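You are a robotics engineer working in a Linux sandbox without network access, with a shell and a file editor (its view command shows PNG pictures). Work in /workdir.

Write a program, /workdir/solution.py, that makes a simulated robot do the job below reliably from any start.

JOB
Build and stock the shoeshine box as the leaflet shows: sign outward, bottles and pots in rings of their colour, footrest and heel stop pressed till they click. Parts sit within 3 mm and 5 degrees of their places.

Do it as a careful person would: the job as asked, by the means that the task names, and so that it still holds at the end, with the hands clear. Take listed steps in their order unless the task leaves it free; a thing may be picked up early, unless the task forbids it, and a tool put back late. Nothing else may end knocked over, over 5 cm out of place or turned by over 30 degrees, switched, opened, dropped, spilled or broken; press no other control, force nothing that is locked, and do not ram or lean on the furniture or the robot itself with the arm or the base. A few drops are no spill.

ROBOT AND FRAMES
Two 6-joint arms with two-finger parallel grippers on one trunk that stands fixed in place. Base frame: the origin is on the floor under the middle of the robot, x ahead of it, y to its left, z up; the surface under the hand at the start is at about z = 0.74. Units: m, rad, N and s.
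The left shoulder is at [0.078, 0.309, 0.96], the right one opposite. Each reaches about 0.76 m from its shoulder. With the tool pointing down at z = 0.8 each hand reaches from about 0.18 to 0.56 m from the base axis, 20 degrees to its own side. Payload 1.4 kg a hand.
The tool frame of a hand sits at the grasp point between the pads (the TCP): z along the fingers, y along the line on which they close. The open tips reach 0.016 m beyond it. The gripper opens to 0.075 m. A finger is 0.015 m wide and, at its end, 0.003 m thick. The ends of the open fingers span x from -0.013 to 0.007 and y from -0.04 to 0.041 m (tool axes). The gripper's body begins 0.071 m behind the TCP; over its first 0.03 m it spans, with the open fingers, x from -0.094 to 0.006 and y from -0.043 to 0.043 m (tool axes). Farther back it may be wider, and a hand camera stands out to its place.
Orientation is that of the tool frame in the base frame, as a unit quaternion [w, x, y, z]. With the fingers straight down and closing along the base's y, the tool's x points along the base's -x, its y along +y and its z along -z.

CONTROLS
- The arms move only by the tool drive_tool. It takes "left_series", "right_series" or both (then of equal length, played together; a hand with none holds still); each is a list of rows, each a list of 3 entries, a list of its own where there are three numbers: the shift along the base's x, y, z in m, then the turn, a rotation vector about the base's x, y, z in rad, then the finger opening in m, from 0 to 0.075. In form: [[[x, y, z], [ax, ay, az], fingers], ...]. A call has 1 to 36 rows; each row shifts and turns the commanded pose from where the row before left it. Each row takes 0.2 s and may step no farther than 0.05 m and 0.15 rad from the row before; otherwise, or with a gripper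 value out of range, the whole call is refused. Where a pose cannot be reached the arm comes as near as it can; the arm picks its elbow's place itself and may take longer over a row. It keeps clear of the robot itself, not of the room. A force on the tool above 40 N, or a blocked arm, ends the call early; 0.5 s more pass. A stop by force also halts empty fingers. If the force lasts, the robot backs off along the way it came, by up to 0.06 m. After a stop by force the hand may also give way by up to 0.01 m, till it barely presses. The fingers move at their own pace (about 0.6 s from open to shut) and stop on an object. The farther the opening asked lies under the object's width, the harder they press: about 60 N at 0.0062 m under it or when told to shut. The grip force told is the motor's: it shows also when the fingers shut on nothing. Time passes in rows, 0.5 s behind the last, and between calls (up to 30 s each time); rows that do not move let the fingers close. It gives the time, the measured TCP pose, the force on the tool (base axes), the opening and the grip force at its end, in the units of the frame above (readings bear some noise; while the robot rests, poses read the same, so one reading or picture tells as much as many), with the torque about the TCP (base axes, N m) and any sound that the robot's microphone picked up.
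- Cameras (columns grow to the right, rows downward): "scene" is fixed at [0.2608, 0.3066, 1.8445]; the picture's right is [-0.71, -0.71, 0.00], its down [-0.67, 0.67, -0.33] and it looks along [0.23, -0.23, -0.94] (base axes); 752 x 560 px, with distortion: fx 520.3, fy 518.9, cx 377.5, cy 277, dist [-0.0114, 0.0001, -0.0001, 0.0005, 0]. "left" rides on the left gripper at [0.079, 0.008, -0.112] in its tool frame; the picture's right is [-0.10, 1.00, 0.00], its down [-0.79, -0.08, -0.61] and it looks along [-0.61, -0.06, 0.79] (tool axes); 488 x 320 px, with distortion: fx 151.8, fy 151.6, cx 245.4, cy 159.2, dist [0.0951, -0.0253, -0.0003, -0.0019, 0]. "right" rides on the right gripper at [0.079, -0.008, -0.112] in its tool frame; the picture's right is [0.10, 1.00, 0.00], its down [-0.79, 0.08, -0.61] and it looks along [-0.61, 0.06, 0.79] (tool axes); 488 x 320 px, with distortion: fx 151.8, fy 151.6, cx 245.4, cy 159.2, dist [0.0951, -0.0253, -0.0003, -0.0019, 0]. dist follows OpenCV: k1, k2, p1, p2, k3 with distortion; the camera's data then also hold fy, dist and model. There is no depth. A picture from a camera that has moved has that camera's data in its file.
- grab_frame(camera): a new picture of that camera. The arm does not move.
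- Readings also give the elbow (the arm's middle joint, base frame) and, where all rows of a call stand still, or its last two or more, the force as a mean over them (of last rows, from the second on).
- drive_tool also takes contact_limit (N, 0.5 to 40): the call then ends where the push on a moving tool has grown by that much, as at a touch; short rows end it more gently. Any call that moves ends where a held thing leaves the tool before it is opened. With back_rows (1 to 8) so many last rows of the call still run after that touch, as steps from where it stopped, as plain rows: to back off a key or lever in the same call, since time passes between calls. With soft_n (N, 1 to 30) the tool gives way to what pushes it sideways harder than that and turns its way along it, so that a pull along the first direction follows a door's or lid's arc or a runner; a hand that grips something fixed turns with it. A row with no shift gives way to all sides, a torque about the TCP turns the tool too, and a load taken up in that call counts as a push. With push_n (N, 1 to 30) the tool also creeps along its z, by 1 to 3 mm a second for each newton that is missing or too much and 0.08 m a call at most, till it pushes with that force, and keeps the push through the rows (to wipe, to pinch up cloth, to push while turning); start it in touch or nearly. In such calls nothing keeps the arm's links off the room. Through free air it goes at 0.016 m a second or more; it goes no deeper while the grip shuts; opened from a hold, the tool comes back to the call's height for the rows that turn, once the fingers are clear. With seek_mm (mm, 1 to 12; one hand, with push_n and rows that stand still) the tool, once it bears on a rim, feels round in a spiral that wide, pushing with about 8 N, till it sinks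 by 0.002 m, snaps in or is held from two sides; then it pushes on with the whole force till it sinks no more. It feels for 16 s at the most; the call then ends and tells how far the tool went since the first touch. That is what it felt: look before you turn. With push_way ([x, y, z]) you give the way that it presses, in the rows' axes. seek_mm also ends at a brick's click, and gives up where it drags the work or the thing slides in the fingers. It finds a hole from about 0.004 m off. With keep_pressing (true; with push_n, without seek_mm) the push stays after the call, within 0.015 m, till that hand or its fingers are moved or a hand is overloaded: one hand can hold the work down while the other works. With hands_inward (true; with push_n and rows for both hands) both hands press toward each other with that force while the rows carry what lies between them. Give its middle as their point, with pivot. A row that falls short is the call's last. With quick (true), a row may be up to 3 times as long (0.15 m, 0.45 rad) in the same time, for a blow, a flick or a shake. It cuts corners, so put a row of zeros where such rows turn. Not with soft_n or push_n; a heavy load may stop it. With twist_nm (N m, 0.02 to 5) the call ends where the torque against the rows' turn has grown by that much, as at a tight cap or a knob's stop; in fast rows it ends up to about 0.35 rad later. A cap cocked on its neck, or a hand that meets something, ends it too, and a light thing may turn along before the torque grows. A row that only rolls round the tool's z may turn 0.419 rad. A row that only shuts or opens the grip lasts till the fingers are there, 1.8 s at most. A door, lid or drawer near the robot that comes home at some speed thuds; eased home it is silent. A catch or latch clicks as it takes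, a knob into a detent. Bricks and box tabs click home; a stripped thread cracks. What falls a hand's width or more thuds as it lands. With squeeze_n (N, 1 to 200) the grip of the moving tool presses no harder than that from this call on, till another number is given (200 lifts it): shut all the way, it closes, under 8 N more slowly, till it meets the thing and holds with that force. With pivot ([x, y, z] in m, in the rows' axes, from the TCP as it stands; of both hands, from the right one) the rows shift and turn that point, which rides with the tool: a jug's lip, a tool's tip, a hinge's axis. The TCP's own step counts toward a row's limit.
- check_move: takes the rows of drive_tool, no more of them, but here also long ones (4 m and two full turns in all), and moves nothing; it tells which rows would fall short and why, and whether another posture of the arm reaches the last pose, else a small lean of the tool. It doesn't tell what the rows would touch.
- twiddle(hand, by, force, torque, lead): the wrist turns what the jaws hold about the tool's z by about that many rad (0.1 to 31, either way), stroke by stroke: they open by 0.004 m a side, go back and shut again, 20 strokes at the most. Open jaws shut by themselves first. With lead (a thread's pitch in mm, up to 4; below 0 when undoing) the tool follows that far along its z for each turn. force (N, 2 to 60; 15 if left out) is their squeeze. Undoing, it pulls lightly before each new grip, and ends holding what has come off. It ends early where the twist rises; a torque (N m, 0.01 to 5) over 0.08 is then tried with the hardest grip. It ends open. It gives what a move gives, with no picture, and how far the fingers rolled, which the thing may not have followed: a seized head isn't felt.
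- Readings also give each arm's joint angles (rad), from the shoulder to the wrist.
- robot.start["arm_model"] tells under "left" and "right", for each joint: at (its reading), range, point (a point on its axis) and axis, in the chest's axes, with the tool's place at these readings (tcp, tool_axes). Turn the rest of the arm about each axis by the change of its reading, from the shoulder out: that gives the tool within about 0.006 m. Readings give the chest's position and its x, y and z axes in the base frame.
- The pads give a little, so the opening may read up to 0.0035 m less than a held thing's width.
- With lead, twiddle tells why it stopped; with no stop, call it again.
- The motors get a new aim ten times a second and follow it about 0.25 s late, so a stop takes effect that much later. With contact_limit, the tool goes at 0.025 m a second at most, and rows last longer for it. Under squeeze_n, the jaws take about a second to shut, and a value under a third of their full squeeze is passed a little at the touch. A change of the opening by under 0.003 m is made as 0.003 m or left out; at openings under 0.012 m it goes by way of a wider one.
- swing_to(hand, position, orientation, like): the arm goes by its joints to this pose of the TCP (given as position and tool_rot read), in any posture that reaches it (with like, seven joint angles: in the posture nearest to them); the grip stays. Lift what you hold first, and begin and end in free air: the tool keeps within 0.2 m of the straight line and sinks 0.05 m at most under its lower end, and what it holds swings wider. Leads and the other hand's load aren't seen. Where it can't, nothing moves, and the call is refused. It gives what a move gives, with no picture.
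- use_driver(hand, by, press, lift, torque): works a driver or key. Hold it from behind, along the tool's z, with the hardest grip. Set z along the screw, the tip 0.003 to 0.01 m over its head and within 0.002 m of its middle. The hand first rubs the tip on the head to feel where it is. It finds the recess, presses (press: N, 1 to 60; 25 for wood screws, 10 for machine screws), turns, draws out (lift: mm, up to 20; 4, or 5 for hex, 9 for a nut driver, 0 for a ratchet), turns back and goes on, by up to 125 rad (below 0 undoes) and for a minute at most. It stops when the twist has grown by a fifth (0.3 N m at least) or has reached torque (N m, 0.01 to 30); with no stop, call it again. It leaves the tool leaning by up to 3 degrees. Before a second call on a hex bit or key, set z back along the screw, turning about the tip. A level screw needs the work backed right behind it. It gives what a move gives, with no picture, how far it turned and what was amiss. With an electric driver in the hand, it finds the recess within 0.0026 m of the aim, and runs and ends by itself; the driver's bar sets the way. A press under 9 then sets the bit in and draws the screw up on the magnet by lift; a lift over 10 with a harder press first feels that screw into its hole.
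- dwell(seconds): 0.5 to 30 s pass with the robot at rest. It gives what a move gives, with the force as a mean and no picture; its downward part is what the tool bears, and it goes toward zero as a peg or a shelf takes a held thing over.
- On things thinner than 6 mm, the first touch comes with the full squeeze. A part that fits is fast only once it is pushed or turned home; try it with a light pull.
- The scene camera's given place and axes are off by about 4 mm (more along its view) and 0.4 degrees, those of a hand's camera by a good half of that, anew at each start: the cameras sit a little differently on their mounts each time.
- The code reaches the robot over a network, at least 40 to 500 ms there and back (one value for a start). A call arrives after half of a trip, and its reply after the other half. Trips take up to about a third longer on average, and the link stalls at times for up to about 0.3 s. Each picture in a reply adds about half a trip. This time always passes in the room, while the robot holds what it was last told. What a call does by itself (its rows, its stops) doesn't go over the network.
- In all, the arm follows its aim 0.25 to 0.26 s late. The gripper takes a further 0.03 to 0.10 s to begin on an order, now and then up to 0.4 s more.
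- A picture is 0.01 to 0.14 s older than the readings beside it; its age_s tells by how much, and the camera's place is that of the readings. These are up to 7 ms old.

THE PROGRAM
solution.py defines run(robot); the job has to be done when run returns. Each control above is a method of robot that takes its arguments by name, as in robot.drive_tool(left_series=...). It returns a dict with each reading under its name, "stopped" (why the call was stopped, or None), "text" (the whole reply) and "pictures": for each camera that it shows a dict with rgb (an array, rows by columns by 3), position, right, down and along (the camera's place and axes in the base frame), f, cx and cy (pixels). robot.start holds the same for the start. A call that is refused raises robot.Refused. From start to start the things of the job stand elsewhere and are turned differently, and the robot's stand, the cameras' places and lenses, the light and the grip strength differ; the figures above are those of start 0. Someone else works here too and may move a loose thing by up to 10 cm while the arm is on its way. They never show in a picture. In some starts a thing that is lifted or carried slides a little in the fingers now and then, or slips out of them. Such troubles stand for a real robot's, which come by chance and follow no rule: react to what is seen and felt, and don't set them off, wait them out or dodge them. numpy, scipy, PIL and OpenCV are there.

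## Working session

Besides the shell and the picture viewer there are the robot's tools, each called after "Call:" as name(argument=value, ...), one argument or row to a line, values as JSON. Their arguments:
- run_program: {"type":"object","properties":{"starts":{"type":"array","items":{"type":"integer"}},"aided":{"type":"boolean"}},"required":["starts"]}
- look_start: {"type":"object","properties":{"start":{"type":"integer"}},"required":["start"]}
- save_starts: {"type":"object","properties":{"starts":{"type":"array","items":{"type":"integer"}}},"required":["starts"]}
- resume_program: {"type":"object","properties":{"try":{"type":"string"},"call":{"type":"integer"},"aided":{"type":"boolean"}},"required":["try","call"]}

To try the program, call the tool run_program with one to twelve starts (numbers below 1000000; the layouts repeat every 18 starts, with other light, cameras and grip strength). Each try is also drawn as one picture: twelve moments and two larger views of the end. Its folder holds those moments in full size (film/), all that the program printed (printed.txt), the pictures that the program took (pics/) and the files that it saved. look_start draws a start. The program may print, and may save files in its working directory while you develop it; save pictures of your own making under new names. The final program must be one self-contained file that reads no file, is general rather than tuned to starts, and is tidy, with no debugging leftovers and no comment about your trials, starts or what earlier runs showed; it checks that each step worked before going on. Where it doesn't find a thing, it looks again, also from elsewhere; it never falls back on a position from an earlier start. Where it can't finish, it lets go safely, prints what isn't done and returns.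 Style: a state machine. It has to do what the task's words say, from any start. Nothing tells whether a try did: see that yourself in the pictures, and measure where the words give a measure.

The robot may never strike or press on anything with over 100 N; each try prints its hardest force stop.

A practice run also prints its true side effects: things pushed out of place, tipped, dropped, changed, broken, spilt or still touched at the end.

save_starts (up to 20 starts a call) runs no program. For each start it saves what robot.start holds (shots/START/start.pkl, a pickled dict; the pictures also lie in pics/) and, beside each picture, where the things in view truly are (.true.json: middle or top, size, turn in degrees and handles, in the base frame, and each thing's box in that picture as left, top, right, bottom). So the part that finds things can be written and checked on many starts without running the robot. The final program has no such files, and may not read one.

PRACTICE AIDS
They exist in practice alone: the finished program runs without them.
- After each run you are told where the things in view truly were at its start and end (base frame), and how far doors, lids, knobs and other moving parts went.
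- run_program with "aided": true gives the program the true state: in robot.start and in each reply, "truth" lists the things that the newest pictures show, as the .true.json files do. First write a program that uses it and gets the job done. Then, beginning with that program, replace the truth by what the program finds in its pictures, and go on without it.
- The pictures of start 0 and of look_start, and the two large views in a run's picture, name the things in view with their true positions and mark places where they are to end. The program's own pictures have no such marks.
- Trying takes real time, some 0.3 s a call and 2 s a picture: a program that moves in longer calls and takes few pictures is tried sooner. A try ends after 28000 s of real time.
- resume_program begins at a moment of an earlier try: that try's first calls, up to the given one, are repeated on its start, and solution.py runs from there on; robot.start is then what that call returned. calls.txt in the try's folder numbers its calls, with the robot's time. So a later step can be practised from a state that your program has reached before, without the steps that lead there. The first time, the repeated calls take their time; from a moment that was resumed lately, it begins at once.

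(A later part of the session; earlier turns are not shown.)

View /workdir/v/b.png

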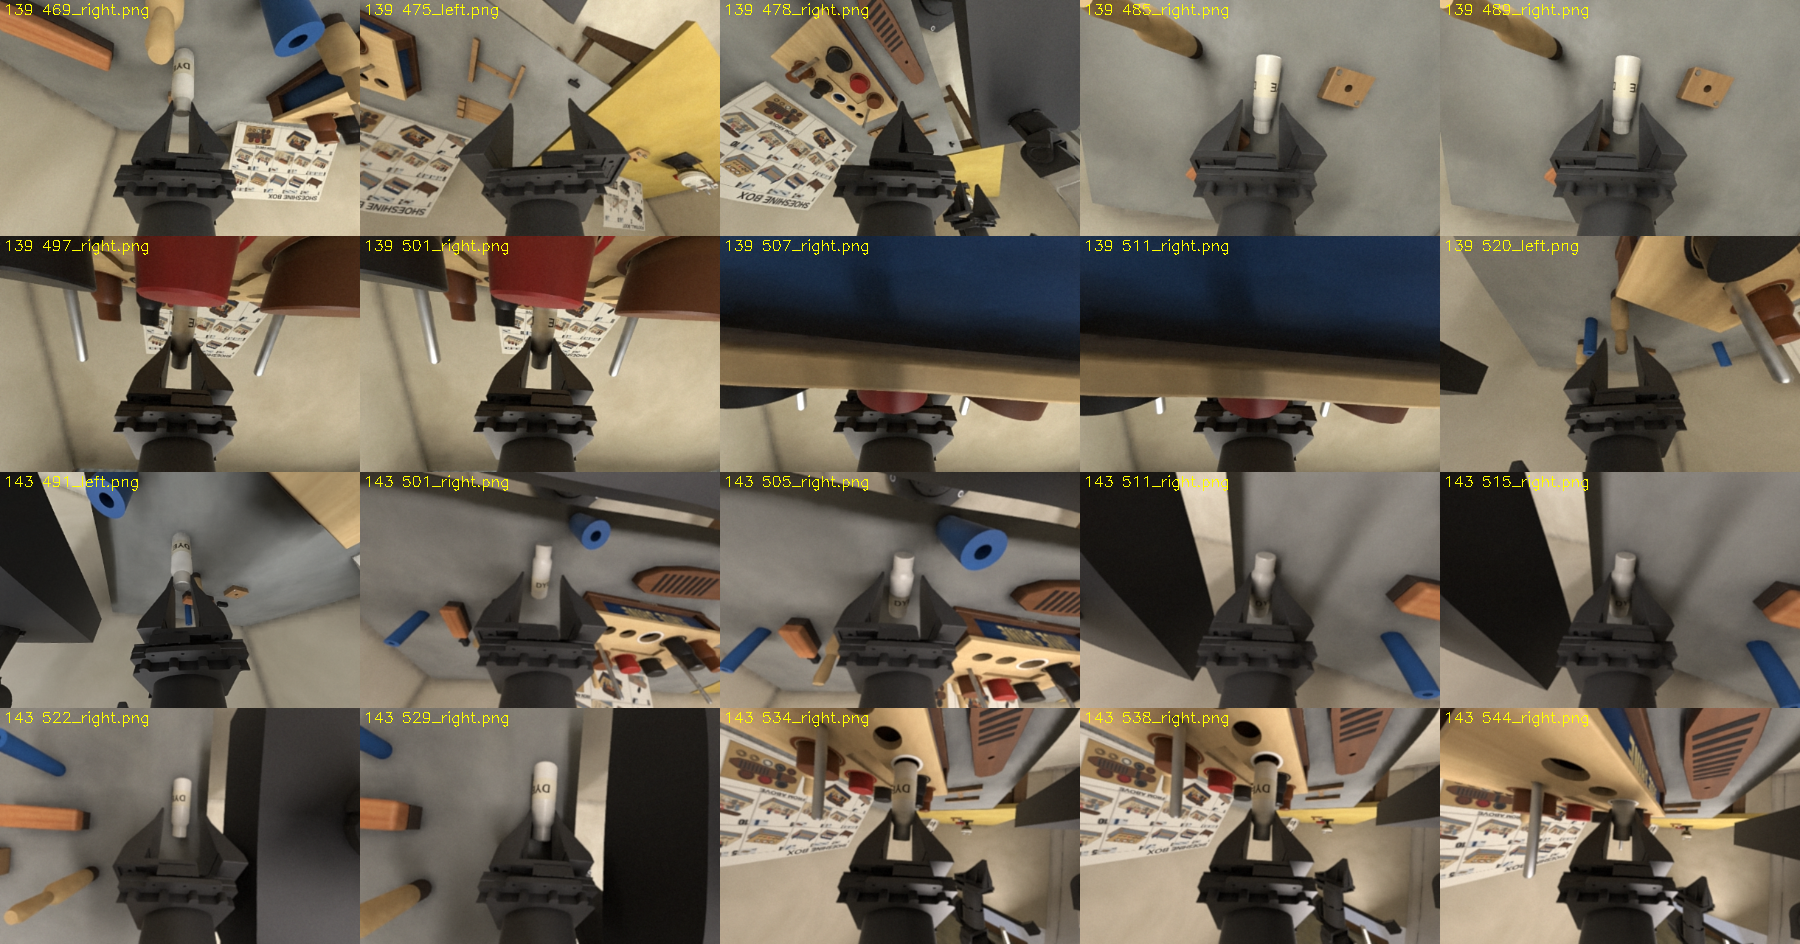

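```bash
cd /workdir; ls runs/045_start137; cat dev/rec.py | head -70
```

```text
calls.txt
film
film.png
log.pkl
pics
printed.txt
solution.py
trace.txt


# ---- dev wrapper
import pickle as _pickle, time as _time, traceback as _tb
_real_run = run
_T = {}
def _fmt(a):
    if isinstance(a, (float, np.floating)): return '%.2f' % a
    if isinstance(a, (np.ndarray, list)) and len(a) and not isinstance(a[0], str): return '[' + ' '.join('%.*f' % (1 if abs(np.asarray(a, float)).max() > 1.5 else 2, x) for x in np.ravel(a)) + ']'
    return str(a)
def trace(*a):
    r = _T['r']; r.put(('trace', {}, dict(n=r.n, a=a[:3]))) if a[0] == '==' else 0; _T['f'].write('%d %.0fs ' % (r.n, r.t) + ' '.join(_fmt(x) for x in a) + '\n'); _T['f'].flush()
_TN = {'box frame': 'frame', 'well deck': 'deck', 'buffing brush': 'brush', 'round dauber': 'dauber'}
def _true(th):
    c = [t for t in _T['r'].truth if th.name.startswith(_TN.get(t['name'], t['name'].replace(' dye', '').replace(' cream', '')))]
    t = min(c, key=lambda t: norm(t['centre'] - th.middle), default=None)
    return t if t and norm(t['centre'] - th.middle) < 0.03 else None
def report(job):
    g = job.things[job.step.guide if job.hop.final else 'frame']; a, b = _true(job.thing), _true(g)
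    sd = np.sqrt(np.diag(job.world.belief.doubt(job.thing.against(g))))[:3] / MM
    f = job.world.views[-1].fits.get(job.thing)
    o = 'sd' + _fmt(sd) + (' fit %.2f' % f.support if f else ' nofit')
    if a and b: o += ' err' + _fmt((job.thing.middle - g.middle - a['centre'] + b['centre']) / MM + 1e-9) + ' tilt %s' % a['tilt']
    return o
def cheat(job):
    t = _true(job.frame)
    if t and job.frame.pose[:2, 0] @ [np.cos(t['yaw'] * DEG), np.sin(t['yaw'] * DEG)] < 0:
        trace('CHEAT flip'); job.world.turn_round(job.frame)
def seen(world, view, arm):
    _T['r'].put(('belief', {}, dict(n=_T['r'].n, cam=view.pose, side=arm and arm.side, things={t.name: t.pose for t in world.known()}, table=world.table, stands=[a.stand.local for a in world.arms],
        arms=[(a.posture, a.gap, a.camera.local, a.errors.copy(), a.band.copy()) for a in world.arms],
        fits={t.name: (f.pose, f.support, f.fill, f.shown, f.moved) for t, f in view.fits.items() if f})))
    bad = ['%s %s%.2f/%.2f/%.2f' % (t.name, 'moved ' * int(f.moved), f.support, f.fill, f.shown) for t, f in view.fits.items() if f and (f.moved or not f.good and (f.shown > .5 or t.parent in world.arms))]
    if bad: trace('   view', arm and arm.side, ', '.join(bad))
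def _enc(a): return ('#arm', a.side) if isinstance(a, Arm) else ('#thing', a.name) if isinstance(a, Thing) else ('#ground', 0) if isinstance(a, Ground) else a
def _wrap(name):
    f = getattr(World, name)
    def g(self, *a, **kw):
        top = not _T.get('depth'); _T['depth'] = _T.get('depth', 0) + 1
        if top: _T['r'].put(('op', {}, dict(name=name, args=[_enc(x) for x in a], kw={k: _enc(x) for k, x in kw.items()})))
        try: return f(self, *a, **kw)
        finally: _T['depth'] -= 1
    setattr(World, name, g)
for _n in 'forget look confirm find_again find_all take leave lose turn_round pin write_off jolt slide'.split():
    if hasattr(World, _n): _wrap(_n)
class _Rec:
    def __init__(s, robot):
        s._r = robot; s.Refused = robot.Refused; s.start = robot.start; s.truth = robot.start.get('truth', []); s.t = 0
        s.f = open('log.pkl', 'wb'); s.n = 0; s.put(('start', {}, robot.start))
    def put(s, e):
        if e[0] == 'grab_frame': e = (e[0], e[1], {**e[2], 'n': s.n, 'pictures': {k: {**p, 'rgb': None} for k, p in e[2]['pictures'].items()}})
        _pickle.dump(e, s.f); s.f.flush()
    def __getattr__(s, name):
        def call(**kw):
            r = getattr(s._r, name)(**kw); s.n += 1; s.put((name, kw, r)); s.t = r.get('time_s', s.t)
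            if name == 'grab_frame': s.truth = r.get('truth', [])
            else:
                x = [l for l in r['text'].split('\n') if l.strip() and not l.startswith(('left_', 'right_', 'chest', 'time_s', 'left joints', 'right joints', 'stops so far'))]
                if x: trace('   text', ' / '.join(x)[:200])
            if s.t > _T.get('limit', 2500): raise SystemError('dev time limit')
            return r
        return call
def run(robot):
    r = _T['r'] = _Rec(robot); _T['f'] = open('trace.txt', 'w'); t = _time.time(); c = _time.process_time()
    try: _real_run(r)
    except Exception: print('limit' if r.t > _T['limit'] else _tb.format_exc()[-700:])
    print('calls', r.n, 'real %.0f cpu %.0f' % (_time.time() - t, _time.process_time() - c))
```

```bash
cd /workdir; grep -h " text " runs/04[0-5]_*/trace.txt | sed -E 's/^[0-9]+ [0-9]+s +text //; s/[-0-9.]+/N/g' | cut -c1-90 | sort | uniq -c | sort -rn | head -14; echo; grep -H -i -E "slip" runs/0[34]*/trace.txt | cut -c1-170 | head -40
```

```text
     55 heard: snap
      9 right hand out of reach, approached as far as the arm can: row N (row N: the arm would mee
      4 stopped in row N (left hand): the held thing left the tool; the commanded pose is now the 
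      3 stopped in row N (right hand): the held thing left the tool; the commanded pose is now the
      1 left hand out of reach, approached as far as the arm can: row N (row N: joint N at its end
```

```bash
cd /workdir; for f in $(grep -l "held thing left" runs/0[234]*/trace.txt); do grep -B3 -A1 "held thing left" $f | cut -c1-130 | sed "s|^|$(echo $f | cut -d/ -f2): |" | grep -v -E "view|text"; done | tail -50
```

```text
034_start72: 315 672s carry cost 0.26
034_start72: 316 675s mishap stopped in row 10 (left hand): the held thing left the tool; the commanded pose is now the measured one
034_start72: 316 675s == RECOVER brown bottle
034_start73: 187 440s gap 56.40 59.05
034_start73: 188 440s == CARRY deck
034_start73: 188 440s carry cost 0.23
034_start73: 189 443s mishap stopped in row 8 (left hand): the held thing left the tool; the commanded pose is now the measured one
034_start73: 189 443s == RECOVER deck
034_start74: 561 1162s gap 30.10 31.00
034_start74: 562 1162s == CARRY brush
034_start74: 562 1162s carry cost 2.86
034_start74: 563 1166s mishap stopped in row 7 (right hand): the held thing left the tool; the commanded pose is now the measured one
034_start74: 563 1166s == RECOVER brush
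043_start103: 421 810s gap 22.00 22.00
043_start103: 422 810s == CARRY white bottle
043_start103: 422 810s carry cost 0.48
043_start103: 423 814s mishap stopped in row 8 (right hand): the held thing left the tool; the commanded pose is now the measured one
043_start103: 423 814s == RECOVER white bottle
043_start103: --
043_start103: 433 831s gap 22.00 22.00
043_start103: 434 831s == CARRY white bottle
043_start103: 434 831s carry cost 0.68
043_start103: 435 834s mishap stopped in row 8 (right hand): the held thing left the tool; the commanded pose is now the measured one
043_start103: 435 834s == RECOVER white bottle
044_start122: 303 702s gap 38.90 40.00
044_start122: 304 702s == CARRY brown pot
044_start122: 304 702s carry cost 0.30
044_start122: 305 706s mishap stopped in row 8 (right hand): the held thing left the tool; the commanded pose is now the measured one
044_start122: 305 706s == RECOVER brown pot
044_start122: --
044_start122: 656 1440s gap 51.70 52.00
044_start122: 657 1440s == CARRY footrest
044_start122: 657 1440s carry cost 1.78
044_start122: 658 1444s mishap stopped in row 9 (left hand): the held thing left the tool; the commanded pose is now the measured one
044_start122: 658 1444s == RECOVER footrest
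044_start123: 420 808s gap 21.40 22.00
044_start123: 421 808s == CARRY black bottle
044_start123: 421 808s carry cost 0.71
044_start123: 422 811s mishap stopped in row 9 (left hand): the held thing left the tool; the commanded pose is now the measured one
044_start123: 422 811s == RECOVER black bottle
045_start131: 370 855s gap 21.60 22.00
045_start131: 371 855s == CARRY brown bottle
045_start131: 371 855s carry cost 0.78
045_start131: 372 859s mishap stopped in row 8 (left hand): the held thing left the tool; the commanded pose is now the measured one
045_start131: 372 859s == RECOVER brown bottle
045_start137: 237 574s gap 57.10 59.05
045_start137: 238 574s == CARRY deck
045_start137: 238 574s carry cost 1.17
045_start137: 239 578s mishap stopped in row 8 (left hand): the held thing left the tool; the commanded pose is now the measured one
045_start137: 239 578s == RECOVER deck
```

Call:
run_program(
  starts=[151,152,153,154,155,156],
)

```text
start 151: the program ran to its end; ended at 1355 s after 716 calls; force stops 0; side effects: none; picture: runs/047_start151/film.png
truly, at the start (base frame, m): box frame middle [0.435, 0.195, 0.811], turned -87.0 degrees; sign panel middle [0.505, 0.485, 0.765], turned -90.0 degrees; long panel middle [0.585, 0.485, 0.765], turned -90.0 degrees; end panel middle [0.545, 0.56, 0.765], turned -90.0 degrees; end panel middle [0.545, 0.41, 0.765], turned -90.0 degrees; brown dye bottle middle [0.327, -0.08, 0.787], turned 159.0 degrees; black dye bottle middle [0.589, -0.285, 0.787], turned 41.0 degrees; white dye bottle middle [0.606, -0.018, 0.787], turned 103.0 degrees; round dauber middle [0.419, -0.075, 0.788], turned 132.0 degrees; round dauber middle [0.345, -0.158, 0.788], turned -170.0 degrees; black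 cream pot middle [0.604, 0.086, 0.777], turned 6.0 degrees; red cream pot middle [0.36, -0.011, 0.777], turned 87.0 degrees; brown cream pot middle [0.249, -0.119, 0.777], turned 84.0 degrees; well deck middle [0.355, 0.485, 0.76], turned -90.0 degrees; buffing brush middle [0.441, -0.208, 0.755], turned 129.0 degrees; pillar middle [0.623, 0.211, 0.775], turned 132.0 degrees
truly, at the end (base frame, m): box frame middle [0.435, 0.196, 0.811], turned -88.0 degrees; sign panel middle [0.365, 0.192, 0.773], turned -88.0 degrees; end panel middle [0.44, 0.078, 0.773], turned -178.0 degrees; end panel middle [0.43, 0.313, 0.773], turned 2.0 degrees; brown dye bottle middle [0.385, 0.275, 0.799], turned -130.0 degrees; black dye bottle middle [0.389, 0.23, 0.799], turned 105.0 degrees; white dye bottle middle [0.39, 0.184, 0.799], turned 127.0 degrees; round dauber middle [0.39, 0.142, 0.8], turned 148.0 degrees; round dauber middle [0.391, 0.102, 0.8], turned 176.0 degrees; black cream pot middle [0.476, 0.26, 0.789], turned 18.0 degrees; red cream pot middle [0.478, 0.197, 0.789], turned 161.0 degrees; brown cream pot middle [0.481, 0.135, 0.789], turned 146.0 degrees; well deck middle [0.435, 0.196, 0.798], turned -88.0 degrees; buffing brush middle [0.435, 0.197, 0.812], turned 92.0 degrees; pillar middle [0.432, 0.281, 0.837], turned -176.0 degrees; pillar middle [0.438, 0.11, 0.837], turned 178.0 degrees
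The box is built and stocked.

start 152: the program ran to its end; ended at 1339 s after 754 calls; force stops 0; side effects: none; picture: runs/047_start152/film.png
truly, at the start (base frame, m): box frame middle [0.44, 0.074, 0.811], turned -172.0 degrees; sign panel middle [0.455, 0.335, 0.765], turned -90.0 degrees; long panel middle [0.535, 0.335, 0.765], turned -90.0 degrees; end panel middle [0.495, 0.41, 0.765], turned -90.0 degrees; end panel middle [0.495, 0.26, 0.765], turned -90.0 degrees; brown dye bottle middle [0.432, -0.35, 0.787], turned 45.0 degrees; black dye bottle middle [0.291, -0.152, 0.787], turned -91.0 degrees; white dye bottle middle [0.33, -0.06, 0.787], turned 82.0 degrees; round dauber middle [0.301, -0.217, 0.788], turned 0.0 degrees; round dauber middle [0.593, -0.354, 0.788], turned 50.0 degrees; black cream pot middle [0.389, -0.198, 0.777], turned 129.0 degrees; red cream pot middle [0.627, -0.265, 0.777], turned -115.0 degrees; brown cream pot middle [0.38, -0.436, 0.777], turned 39.0 degrees; well deck middle [0.305, 0.335, 0.76], turned -90.0 degrees; buffing brush middle [0.289, -0.376, 0.755], turned 81.0 degrees; pillar middle [0.492, -0.215, 0.775], turned 179.0 degrees
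truly, at the end (base frame, m): box frame middle [0.442, 0.069, 0.811], turned -171.0 degrees; sign panel middle [0.43, 0.139, 0.773], turned -171.0 degrees; long panel middle [0.452, 0.001, 0.773], turned -171.0 degrees; end panel middle [0.325, 0.05, 0.773], turned 99.0 degrees; brown dye bottle middle [0.515, 0.128, 0.799], turned 56.0 degrees; black dye bottle middle [0.469, 0.121, 0.799], turned -8.0 degrees; white dye bottle middle [0.423, 0.114, 0.799], turned 148.0 degrees; round dauber middle [0.38, 0.105, 0.8], turned -9.0 degrees; round dauber middle [0.342, 0.101, 0.8], turned 83.0 degrees; black cream pot middle [0.508, 0.035, 0.789], turned 176.0 degrees; red cream pot middle [0.449, 0.026, 0.789], turned -109.0 degrees; brown cream pot middle [0.386, 0.016, 0.789], turned 30.0 degrees; well deck middle [0.441, 0.069, 0.798], turned -171.0 degrees; buffing brush middle [0.44, 0.069, 0.812], turned -170.0 degrees; pillar middle [0.358, 0.056, 0.837], turned -143.0 degrees; pillar middle [0.525, 0.083, 0.837], turned 166.0 degrees
The box is built and stocked.

start 153: the program ran to its end; ended at 1364 s after 776 calls; force stops 0; side effects: none; picture: runs/047_start153/film.png
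truly, at the start (base frame, m): box frame middle [0.454, 0.083, 0.811], turned 83.0 degrees; sign panel middle [0.455, 0.385, 0.765], turned -90.0 degrees; long panel middle [0.535, 0.385, 0.765], turned -90.0 degrees; end panel middle [0.495, 0.46, 0.765], turned -90.0 degrees; end panel middle [0.495, 0.31, 0.765], turned -90.0 degrees; brown dye bottle middle [0.323, -0.22, 0.787], turned 14.0 degrees; black dye bottle middle [0.258, -0.157, 0.787], turned 37.0 degrees; white dye bottle middle [0.3, -0.084, 0.787], turned 146.0 degrees; round dauber middle [0.228, -0.061, 0.788], turned -116.0 degrees; round dauber middle [0.502, -0.311, 0.788], turned 59.0 degrees; black cream pot middle [0.384, -0.28, 0.777], turned -113.0 degrees; red cream pot middle [0.469, -0.115, 0.777], turned 27.0 degrees; brown cream pot middle [0.676, -0.339, 0.777], turned 32.0 degrees; well deck middle [0.305, 0.385, 0.76], turned -90.0 degrees; buffing brush middle [0.306, -0.398, 0.755], turned -42.0 degrees; pillar middle [0.626, -0.214, 0.775], turned -80.0 degrees
truly, at the end (base frame, m): box frame middle [0.454, 0.084, 0.811], turned 82.0 degrees; long panel middle [0.384, 0.093, 0.773], turned 82.0 degrees; end panel middle [0.469, 0.201, 0.773], turned 173.0 degrees; end panel middle [0.438, -0.033, 0.773], turned 172.0 degrees; brown dye bottle middle [0.488, -0.005, 0.799], turned 27.0 degrees; black dye bottle middle [0.493, 0.042, 0.799], turned 66.0 degrees; white dye bottle middle [0.5, 0.088, 0.799], turned 175.0 degrees; round dauber middle [0.505, 0.131, 0.8], turned -75.0 degrees; round dauber middle [0.511, 0.167, 0.8], turned 124.0 degrees; black cream pot middle [0.402, 0.027, 0.789], turned 14.0 degrees; red cream pot middle [0.409, 0.088, 0.789], turned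 59.0 degrees; brown cream pot middle [0.417, 0.149, 0.789], turned 69.0 degrees; well deck middle [0.453, 0.083, 0.798], turned 82.0 degrees; buffing brush middle [0.453, 0.081, 0.812], turned 83.0 degrees; pillar middle [0.465, 0.168, 0.837], turned -47.0 degrees; pillar middle [0.443, -0.001, 0.837], turned -93.0 degrees
The box is built and stocked.

start 154: the program ran to its end; ended at 1469 s after 691 calls; force stops 0; side effects: none; picture: runs/047_start154/film.png
truly, at the start (base frame, m): box frame middle [0.384, 0.013, 0.811], turned -85.0 degrees; sign panel middle [0.455, 0.335, 0.765], turned -90.0 degrees; long panel middle [0.535, 0.335, 0.765], turned -90.0 degrees; end panel middle [0.495, 0.41, 0.765], turned -90.0 degrees; end panel middle [0.495, 0.26, 0.765], turned -90.0 degrees; brown dye bottle middle [0.298, -0.342, 0.787], turned 94.0 degrees; black dye bottle middle [0.519, -0.125, 0.787], turned -71.0 degrees; white dye bottle middle [0.374, -0.239, 0.787], turned -92.0 degrees; round dauber middle [0.365, -0.17, 0.788], turned -75.0 degrees; round dauber middle [0.577, 0.093, 0.788], turned -96.0 degrees; black cream pot middle [0.429, -0.348, 0.777], turned -102.0 degrees; red cream pot middle [0.436, -0.182, 0.777], turned 175.0 degrees; brown cream pot middle [0.342, -0.416, 0.777], turned 114.0 degrees; well deck middle [0.305, 0.335, 0.76], turned -90.0 degrees; buffing brush middle [0.23, -0.184, 0.755], turned 122.0 degrees; pillar middle [0.236, -0.275, 0.775], turned 114.0 degrees
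truly, at the end (base frame, m): box frame middle [0.383, 0.013, 0.811], turned -85.0 degrees; sign panel middle [0.313, 0.007, 0.773], turned -85.0 degrees; end panel middle [0.394, -0.105, 0.773], turned 6.0 degrees; brown dye bottle middle [0.329, 0.089, 0.799], turned 144.0 degrees; black dye bottle middle [0.333, 0.044, 0.799], turned 10.0 degrees; white dye bottle middle [0.337, -0.001, 0.799], turned 4.0 degrees; round dauber middle [0.34, -0.046, 0.8], turned -2.0 degrees; round dauber middle [0.344, -0.083, 0.8], turned -135.0 degrees; black cream pot middle [0.42, 0.079, 0.789], turned -109.0 degrees; red cream pot middle [0.426, 0.016, 0.789], turned -165.0 degrees; brown cream pot middle [0.431, -0.046, 0.789], turned 124.0 degrees; well deck middle [0.382, 0.012, 0.798], turned -85.0 degrees; buffing brush middle [0.382, 0.012, 0.812], turned -83.0 degrees; pillar middle [0.39, -0.072, 0.837], turned -168.0 degrees; pillar middle [0.375, 0.098, 0.837], turned 27.0 degrees; footrest middle [0.383, 0.011, 0.881], turned -84.0 degrees
The box is built and stocked.

start 155: the program ran to its end; ended at 1463 s after 786 calls; force stops 0; side effects: none; picture: runs/047_start155/film.png
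truly, at the start (base frame, m): box frame middle [0.521, 0.035, 0.811], turned -99.0 degrees; sign panel middle [0.505, 0.335, 0.765], turned -90.0 degrees; long panel middle [0.585, 0.335, 0.765], turned -90.0 degrees; end panel middle [0.545, 0.41, 0.765], turned -90.0 degrees; end panel middle [0.545, 0.26, 0.765], turned -90.0 degrees; brown dye bottle middle [0.28, -0.183, 0.787], turned -94.0 degrees; black dye bottle middle [0.291, -0.266, 0.787], turned 93.0 degrees; white dye bottle middle [0.627, -0.28, 0.787], turned 169.0 degrees; round dauber middle [0.362, 0.056, 0.788], turned 115.0 degrees; round dauber middle [0.376, -0.246, 0.788], turned -154.0 degrees; black cream pot middle [0.609, -0.157, 0.777], turned -124.0 degrees; red cream pot middle [0.737, -0.292, 0.777], turned 98.0 degrees; brown cream pot middle [0.35, -0.128, 0.777], turned 17.0 degrees; well deck middle [0.355, 0.335, 0.76], turned -90.0 degrees; buffing brush middle [0.312, -0.436, 0.755], turned -59.0 degrees; pillar middle [0.436, -0.198, 0.775], turned 60.0 degrees
truly, at the end (base frame, m): box frame middle [0.52, 0.036, 0.811], turned -99.0 degrees; sign panel middle [0.451, 0.047, 0.773], turned -99.0 degrees; end panel middle [0.502, -0.081, 0.773], turned 171.0 degrees; brown dye bottle middle [0.487, 0.124, 0.799], turned -47.0 degrees; black dye bottle middle [0.48, 0.079, 0.799], turned 117.0 degrees; white dye bottle middle [0.472, 0.033, 0.799], turned -106.0 degrees; round dauber middle [0.465, -0.009, 0.8], turned 122.0 degrees; round dauber middle [0.459, -0.046, 0.8], turned -177.0 degrees; black cream pot middle [0.573, 0.091, 0.789], turned -54.0 degrees; red cream pot middle [0.564, 0.029, 0.789], turned 61.0 degrees; brown cream pot middle [0.554, -0.032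, 0.789], turned 15.0 degrees; well deck middle [0.519, 0.036, 0.798], turned -99.0 degrees; buffing brush middle [0.521, 0.039, 0.812], turned 81.0 degrees; pillar middle [0.533, 0.12, 0.837], turned 88.0 degrees; pillar middle [0.506, -0.048, 0.837], turned 36.0 degrees; footrest middle [0.52, 0.034, 0.881], turned -99.0 degrees
The box is built and stocked.

start 156: the program ran to its end; ended at 1263 s after 687 calls; force stops 0; side effects: none; picture: runs/047_start156/film.png
truly, at the start (base frame, m): box frame middle [0.455, 0.028, 0.811], turned -88.0 degrees; sign panel middle [0.505, 0.335, 0.765], turned -90.0 degrees; long panel middle [0.585, 0.335, 0.765], turned -90.0 degrees; end panel middle [0.545, 0.41, 0.765], turned -90.0 degrees; end panel middle [0.545, 0.26, 0.765], turned -90.0 degrees; brown dye bottle middle [0.631, -0.172, 0.787], turned 123.0 degrees; black dye bottle middle [0.547, -0.217, 0.787], turned -68.0 degrees; white dye bottle middle [0.508, -0.455, 0.787], turned -131.0 degrees; round dauber middle [0.426, -0.236, 0.788], turned 48.0 degrees; round dauber middle [0.463, -0.157, 0.788], turned 117.0 degrees; black cream pot middle [0.428, -0.314, 0.777], turned 145.0 degrees; red cream pot middle [0.284, -0.266, 0.777], turned -106.0 degrees; brown cream pot middle [0.709, -0.33, 0.777], turned 157.0 degrees; well deck middle [0.355, 0.335, 0.76], turned -90.0 degrees; buffing brush middle [0.33, -0.378, 0.755], turned -29.0 degrees; pillar middle [0.614, 0.054, 0.775], turned 131.0 degrees
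truly, at the end (base frame, m): box frame middle [0.454, 0.028, 0.811], turned -88.0 degrees; sign panel middle [0.384, 0.027, 0.773], turned -89.0 degrees; long panel middle [0.524, 0.03, 0.773], turned 92.0 degrees; end panel middle [0.457, -0.089, 0.773], turned -178.0 degrees; brown dye bottle middle [0.405, 0.108, 0.799], turned 137.0 degrees; black dye bottle middle [0.407, 0.062, 0.799], turned -21.0 degrees; white dye bottle middle [0.408, 0.017, 0.799], turned -38.0 degrees; round dauber middle [0.408, -0.028, 0.8], turned 52.0 degrees; round dauber middle [0.409, -0.065, 0.8], turned -158.0 degrees; black cream pot middle [0.495, 0.091, 0.789], turned -124.0 degrees; red cream pot middle [0.497, 0.03, 0.789], turned -142.0 degrees; brown cream pot middle [0.499, -0.033, 0.789], turned 115.0 degrees; well deck middle [0.454, 0.028, 0.798], turned -88.0 degrees; buffing brush middle [0.453, 0.027, 0.812], turned 92.0 degrees; pillar middle [0.456, -0.057, 0.837], turned 115.0 degrees; pillar middle [0.451, 0.113, 0.837], turned -24.0 degrees
The box is built and stocked.
```

```bash
cd /workdir; ls . src dev; cat build.sh; grep -n -i "brush\|recess" solution.py | cut -c1-170; for d in runs/047_*; do echo "$d dwell=$(grep -c dwell $d/calls.txt) swing=$(grep -c swing_to $d/calls.txt)"; done
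```

```text
.:
__pycache__
build.sh
dev
lt.py
mont.py
pics
runs
shots
solution.py
src
start0
v

dev:
a1.py
a2.py
a3.py
a4.py
a5.py
at.py
bb.py
br.py
bt.py
c0.py
cal.pkl
cal0.py
cal1.py
cal2.py
cal3.py
cams.py
co.py
col.py
collect.py
dims.py
drift.py
drift2.py
e2.py
e3.py
e4.py
e5.py
e6.py
e7.py
ed.py
endv.py
ev.py
ev.sh
f0.py
fin.py
ft.py
g1.py
g2.py
hb.py
hc.py
he.py
hf.py
hfl.py
hp.py
hs.py
hsv.py
ih.py
ik.pkl
jm.py
jumps.py
k0.py
lag.pkl
lag.py
lagp.py
lagq.py
lagr.py
lim.py
lim2.py
lo.py
mkw.py
mock.sh
mv.py
oor.py
ov.py
p1.py
p2.py
pp.py
rec.py
resync.py
rp.py
rq.py
rv.py
sm.py
sol.py
st.py
t.sh
t1.py
t2.py
t3.py
t4.py
t5.py
t6.py
t7.py
t8.py
tl.py
tr.py
u.py
v1.py
v2.py
w1.py
w2.py
w3.py
w4.py
w5.py
w6.py
worlds

src:
10_geometry.py
20_shapes.py
30_vision.py
40_belief.py
50_arm.py
55_kinds.py
60_world.py
70_planner.py
80_pilot.py
90_job.py
#!/bin/bash
# usage: build.sh [dev tail files]   (no argument: the final program, lines marked #DEV stripped)
cd /workdir
(cat src/*.py; echo "trace = seen = cheat = report = lambda *a: None") > dev/sol.py
if [ -n "$1" ]; then cat src/*.py "$@" > solution.py; else cat src/*.py | grep -v '#DEV' > solution.py; fi
336:RECESS_DEPTH, HEEL_HOLE_X, PIN_LENGTH, BATTEN_HEIGHT = 4, -40, 10, 16
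411:def brush_shape():
1438:        "brush": bar_kind(brush_shape(), 2, 0.4, 23, (0, 31, 0), (-15, 31, 0.2), (15, 31, 0.2),
1479:    Step(8, "brush", (0, 0, DECK_TOP - RECESS_DEPTH), RECESS_DEPTH, "deck", has_play=True),
runs/047_start151 dwell=0 swing=0
runs/047_start152 dwell=0 swing=0
runs/047_start153 dwell=1 swing=1
runs/047_start154 dwell=0 swing=0
runs/047_start155 dwell=0 swing=0
runs/047_start156 dwell=0 swing=0
```

```bash
cd /workdir; awk '/== .* brush/{f=1} f' runs/045_start137/trace.txt | cut -c1-170 | head -190
```

```text
560 1175s == APPROACH brush
565 1196s == GRASP brush
566 1196s grasp off [0.43 -1.00 -0.49] [-0.28 0.17 0.10]
567 1198s gap 30.30 31.00
568 1198s == CARRY brush
568 1198s carry cost 1.21
571 1208s == ALIGN brush
571 1208s watch left brush [-0.15 0.70 -0.24 -0.38 -0.16 1.19] 2.16
573 1214s align [2.7 0.7 -1.5] [0.31 -0.90 0.60] 6.03 sd[0.34 0.51 0.45] fit 0.86
576 1218s align [0.09 0.34 -0.26] [0.27 -0.03 0.20] 0.87 sd[0.25 0.39 0.34] fit 0.63
576 1218s == ENTER brush
579 1222s entered 4.32 sd[0.24 0.38 0.33] fit 0.77
579 1222s == LOWER brush
579 1222s straighten [0.81 0.48 0.00] [0.29 -0.27 0.11] 1.53 sd[0.24 0.38 0.33] fit 0.77
582 1226s seated -0.39 sd[0.24 0.38 0.32] fit 0.79
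582 1226s == CENTRE brush
582 1226s note centre [0.94 0.53 0.71] -0.39
585 1230s == CENTRE brush
585 1230s note centre [0.29 0.46 0.33] -0.04
585 1230s == RELEASE brush
589 1236s == CHECK brush
589 1236s check [0.12 0.58 1.33] [0.33 0.58 -0.04] sd[0.47 0.45 0.45] fit 0.84
589 1236s == CHOOSE brush
589 1236s == PREPARE brush
589 1236s == PLAN brush
589 1236s hop left True 1.67 pillar 1 [-1.0 1.7 58.3] 40.00
589 1236s == APPROACH pillar 1
594 1256s == GRASP pillar 1
595 1256s grasp off [1.8 -0.0 1.1] [0.03 -0.24 0.18]
597 1259s grasp off [0.30 0.73 0.17] [0.22 0.18 0.00]
598 1260s gap 21.30 24.00
599 1260s == CARRY pillar 1
599 1260s carry cost 1.26
601 1266s == ALIGN pillar 1
601 1266s align [1.9 -4.3 -5.3] [-0.87 -0.99 -0.00] 9.91 sd[0.51 0.71 0.52] fit 0.89
603 1271s align [1.0 2.3 1.4] [0.39 0.25 0.00] 4.50 sd[0.41 0.66 0.45] fit 0.88
605 1274s align [0.74 1.05 -0.48] [0.26 0.31 0.00] 2.42 sd[0.38 0.61 0.41] fit 0.89
607 1277s align [0.39 0.28 -0.37] [0.10 0.37 0.00] 1.03 sd[0.36 0.57 0.39] fit 0.89
607 1277s == ENTER pillar 1
609 1280s entered 8.36 sd[0.35 0.55 0.38] fit 0.89
609 1280s == LOWER pillar 1
609 1280s straighten [0.18 -0.03 0.00] [-0.20 -0.30 -0.00] 0.45 sd[0.35 0.55 0.38] fit 0.89
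611 1284s seated 56.17 sd[0.41 0.61 0.37] fit 0.89
611 1284s == LOWER pillar 1
611 1284s straighten [0.22 -0.08 0.00] [-0.07 0.07 0.00] 0.22 sd[0.41 0.61 0.37] fit 0.89
613 1288s seated 15.77 sd[0.45 0.73 0.33] fit 0.93
613 1288s == LOWER pillar 1
613 1288s straighten [-0.37 0.01 -0.00] [0.01 0.01 0.00] 0.29 sd[0.45 0.73 0.33] fit 0.93
615 1291s seated 3.40 sd[0.46 0.74 0.32] fit 0.91
615 1291s == LOWER pillar 1
615 1291s straighten [0.19 -0.56 0.00] [-0.24 -0.21 -0.00] 0.99 sd[0.46 0.74 0.32] fit 0.91
617 1294s seated 0.15 sd[0.45 0.72 0.31] fit 0.95
617 1294s == RELEASE pillar 1
620 1299s == CHECK pillar 1
620 1299s check [-0.09 -0.37 -0.24] [-0.15 -0.13 -0.00] sd[0.50 0.72 0.67] fit 0.91
620 1299s == CHOOSE pillar 1
620 1299s == PREPARE pillar 1
620 1299s == PLAN pillar 1
620 1299s hop right True 1.25 pillar 2 [-1.4 -0.4 58.6] 30.00
620 1299s == APPROACH pillar 2
625 1314s == GRASP pillar 2
626 1314s grasp off [-0.1 0.2 -2.1] [-0.16 0.05 0.23]
628 1317s grasp off [-0.1 0.2 -2.0] [-0.14 0.05 0.28]
630 1319s grasp off [-0.1 0.1 -1.9] [-0.13 0.05 0.20]
631 1321s gap 21.40 24.00
632 1321s == CARRY pillar 2
632 1321s carry cost 2.28
634 1326s == ALIGN pillar 2
634 1326s align [1.6 -0.1 -12.0] [0.37 -1.18 0.00] 7.78 sd[0.56 0.55 0.57] fit 0.94
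636 1331s align [0.0 0.0 3.1] [0.49 -0.66 0.00] 1.50 sd[0.50 0.50 0.51] fit 0.95
636 1331s == ENTER pillar 2
638 1334s entered 6.30 sd[0.46 0.46 0.47] fit 0.96
638 1334s == LOWER pillar 2
638 1334s straighten [-1.02 -0.65 0.01] [0.73 -1.08 -0.00] 1.87 sd[0.46 0.46 0.47] fit 0.96
640 1338s straighten [-0.6 -0.5 1.6] [0.32 -0.31 -0.00] 1.01 sd[0.45 0.44 0.45] fit 0.96
642 1341s seated 56.76 sd[0.50 0.45 0.41] fit 0.95
642 1341s == LOWER pillar 2
642 1341s straighten [-0.02 -0.56 0.00] [0.27 -0.62 -0.00] 0.95 sd[0.50 0.45 0.41] fit 0.95
644 1345s seated 15.54 sd[0.57 0.50 0.36] fit 0.96
644 1345s == LOWER pillar 2
644 1345s straighten [-0.32 -0.19 0.00] [0.09 0.08 0.00] 0.32 sd[0.57 0.50 0.36] fit 0.96
646 1348s seated 2.32 sd[0.59 0.52 0.34] fit 0.95
646 1348s == LOWER pillar 2
646 1348s straighten [0.25 -0.03 0.00] [-0.08 0.05 0.00] 0.41 sd[0.59 0.52 0.34] fit 0.95
648 1351s seated -0.11 sd[0.59 0.52 0.33] fit 0.90
648 1351s == RELEASE pillar 2
651 1356s == CHECK pillar 2
651 1356s check [0.05 -0.13 0.21] [0.28 -0.21 -0.00] sd[0.63 0.60 0.76] fit 0.90
651 1356s == CHOOSE pillar 2
651 1356s == PREPARE pillar 2
651 1356s == PLAN pillar 2
651 1356s hop right True 1.73 footrest [5.1 -0.0 18.1] 40.00
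651 1356s == APPROACH footrest
655 1367s == GRASP footrest
656 1367s grasp off [1.6 0.2 0.2] [-0.03 -0.36 0.07]
657 1369s gap 52.20 52.00
658 1369s == CARRY footrest
658 1369s carry cost 1.49
660 1377s == ALIGN footrest
660 1377s watch left footrest [-0.34 -0.16 0.45 -1.29 -0.39 -0.24] 1.22
662 1384s align [0.5 -0.7 -13.9] [-0.07 -0.00 0.15] 6.76 sd[0.77 0.83 0.68] fit 0.86
665 1388s align [0.4 -1.2 -1.7] [0.05 0.31 -0.26] 2.54 sd[0.70 0.77 0.65] fit 0.65
668 1392s align [0.3 -1.8 -1.7] [0.15 0.35 -0.18] 3.40 sd[0.66 0.72 0.60] fit 0.66
671 1395s align [-0.0 0.2 4.0] [0.27 -0.56 0.40] 2.24 sd[0.63 0.70 0.60] fit 0.66
674 1398s align [-0.1 -0.4 3.3] [0.18 -0.35 0.17] 2.00 sd[0.61 0.69 0.59] fit 0.68
677 1401s == ENTER footrest
680 1405s entered 7.28 sd[0.60 0.70 0.61] fit 0.68
680 1405s == LOWER footrest
680 1405s straighten [0.33 -0.13 -0.01] [0.26 -0.64 0.00] 0.97 sd[0.60 0.70 0.61] fit 0.68
683 1408s seated 2.64 sd[0.89 1.02 0.61] fit 0.70
683 1408s == PRESS footrest
685 1419s press 14 False 2.15
686 1422s press 22 False 2.26
687 1426s    text heard: snap
687 1426s press 30 True 1.72
687 1426s == RELEASE footrest
691 1430s == CHECK footrest
691 1430s check [-0.37 0.27 -0.64] [0.17 -0.09 -0.24] sd[0.57 0.71 0.73] fit 0.95
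691 1430s == CHOOSE footrest
691 1430s == PREPARE footrest
691 1430s == PLAN footrest
691 1430s hop right False 10.55 heel stop [-13.3 0.0 18.0] 90.00
691 1430s == APPROACH heel stop
695 1443s == GRASP heel stop
696 1443s grasp off [-0.27 -0.20 -0.71] [-0.27 0.18 0.08]
697 1445s gap 37.10 40.00
698 1445s == CARRY heel stop
698 1445s carry cost 0.01
700 1450s == LOWER heel stop
700 1450s straighten [0.3 -2.8 0.1] [-0.28 -0.40 0.25] 1.11 sd[1.34 0.94 0.67] fit 0.70
702 1452s seated 3.09 sd[1.21 0.86 0.67] fit 0.75
702 1452s == LOWER heel stop
702 1452s straighten [3.3 -1.3 0.3] [-0.36 -1.03 0.03] 1.76 sd[1.21 0.86 0.67] fit 0.75
704 1455s straighten [-0.44 -0.60 0.82] [-0.14 -0.32 -0.04] 0.55 sd[1.10 0.81 0.66] fit 0.70
706 1458s seated 0.21 sd[1.03 0.78 0.66] fit 0.73
706 1458s == RELEASE heel stop
709 1463s == CHOOSE heel stop
709 1463s == PREPARE heel stop
709 1463s == PLAN heel stop
709 1463s hop right True 1.54 heel stop [-10.9 0.0 25.6] 55.00
709 1463s == APPROACH heel stop
713 1472s == GRASP heel stop
714 1472s grasp off [0.23 -0.86 -0.15] [-0.18 -0.03 0.04]
715 1474s gap 37.10 40.00
716 1474s == CARRY heel stop
716 1474s carry cost 1.07
718 1481s == ALIGN heel stop
718 1481s watch left heel stop [-0.69 0.10 0.47 -1.11 0.94 0.93] 1.54
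720 1488s align [1.3 1.4 -4.9] [1.29 -1.31 0.50] 5.34 sd[0.46 0.50 0.43] fit 0.52
723 1492s align [0.6 -0.3 -1.5] [0.28 0.11 0.31] 1.61 sd[0.33 0.45 0.29] fit 0.88
723 1492s == ENTER heel stop
726 1496s entered 8.73 sd[0.31 0.50 0.31] fit 0.84
726 1496s == LOWER heel stop
726 1496s straighten [0.24 -0.66 0.00] [0.74 -0.50 0.26] 1.54 sd[0.31 0.50 0.31] fit 0.84
729 1500s seated 1.04 sd[0.33 0.54 0.31] fit 0.82
729 1500s == PRESS heel stop
731 1509s press 14 False 0.31
732 1513s    text heard: snap
732 1513s press 22 True -0.82
732 1513s == RELEASE heel stop
736 1518s == CHECK heel stop
736 1518s check [-0.19 -0.31 0.26] [-0.74 0.45 0.25] sd[0.47 0.91 0.53] fit 0.76
736 1518s == CHOOSE heel stop
736 1518s == REVIEW heel stop
737 1524s watch left deck [-0.39 0.76 -0.82 -0.27 -0.41 -0.85] 0.22
740 1536s watch right deck [0.8 0.3 -0.1 -0.2 -0.2 1.6] 0.19
742 1544s == FINISH heel stop
```

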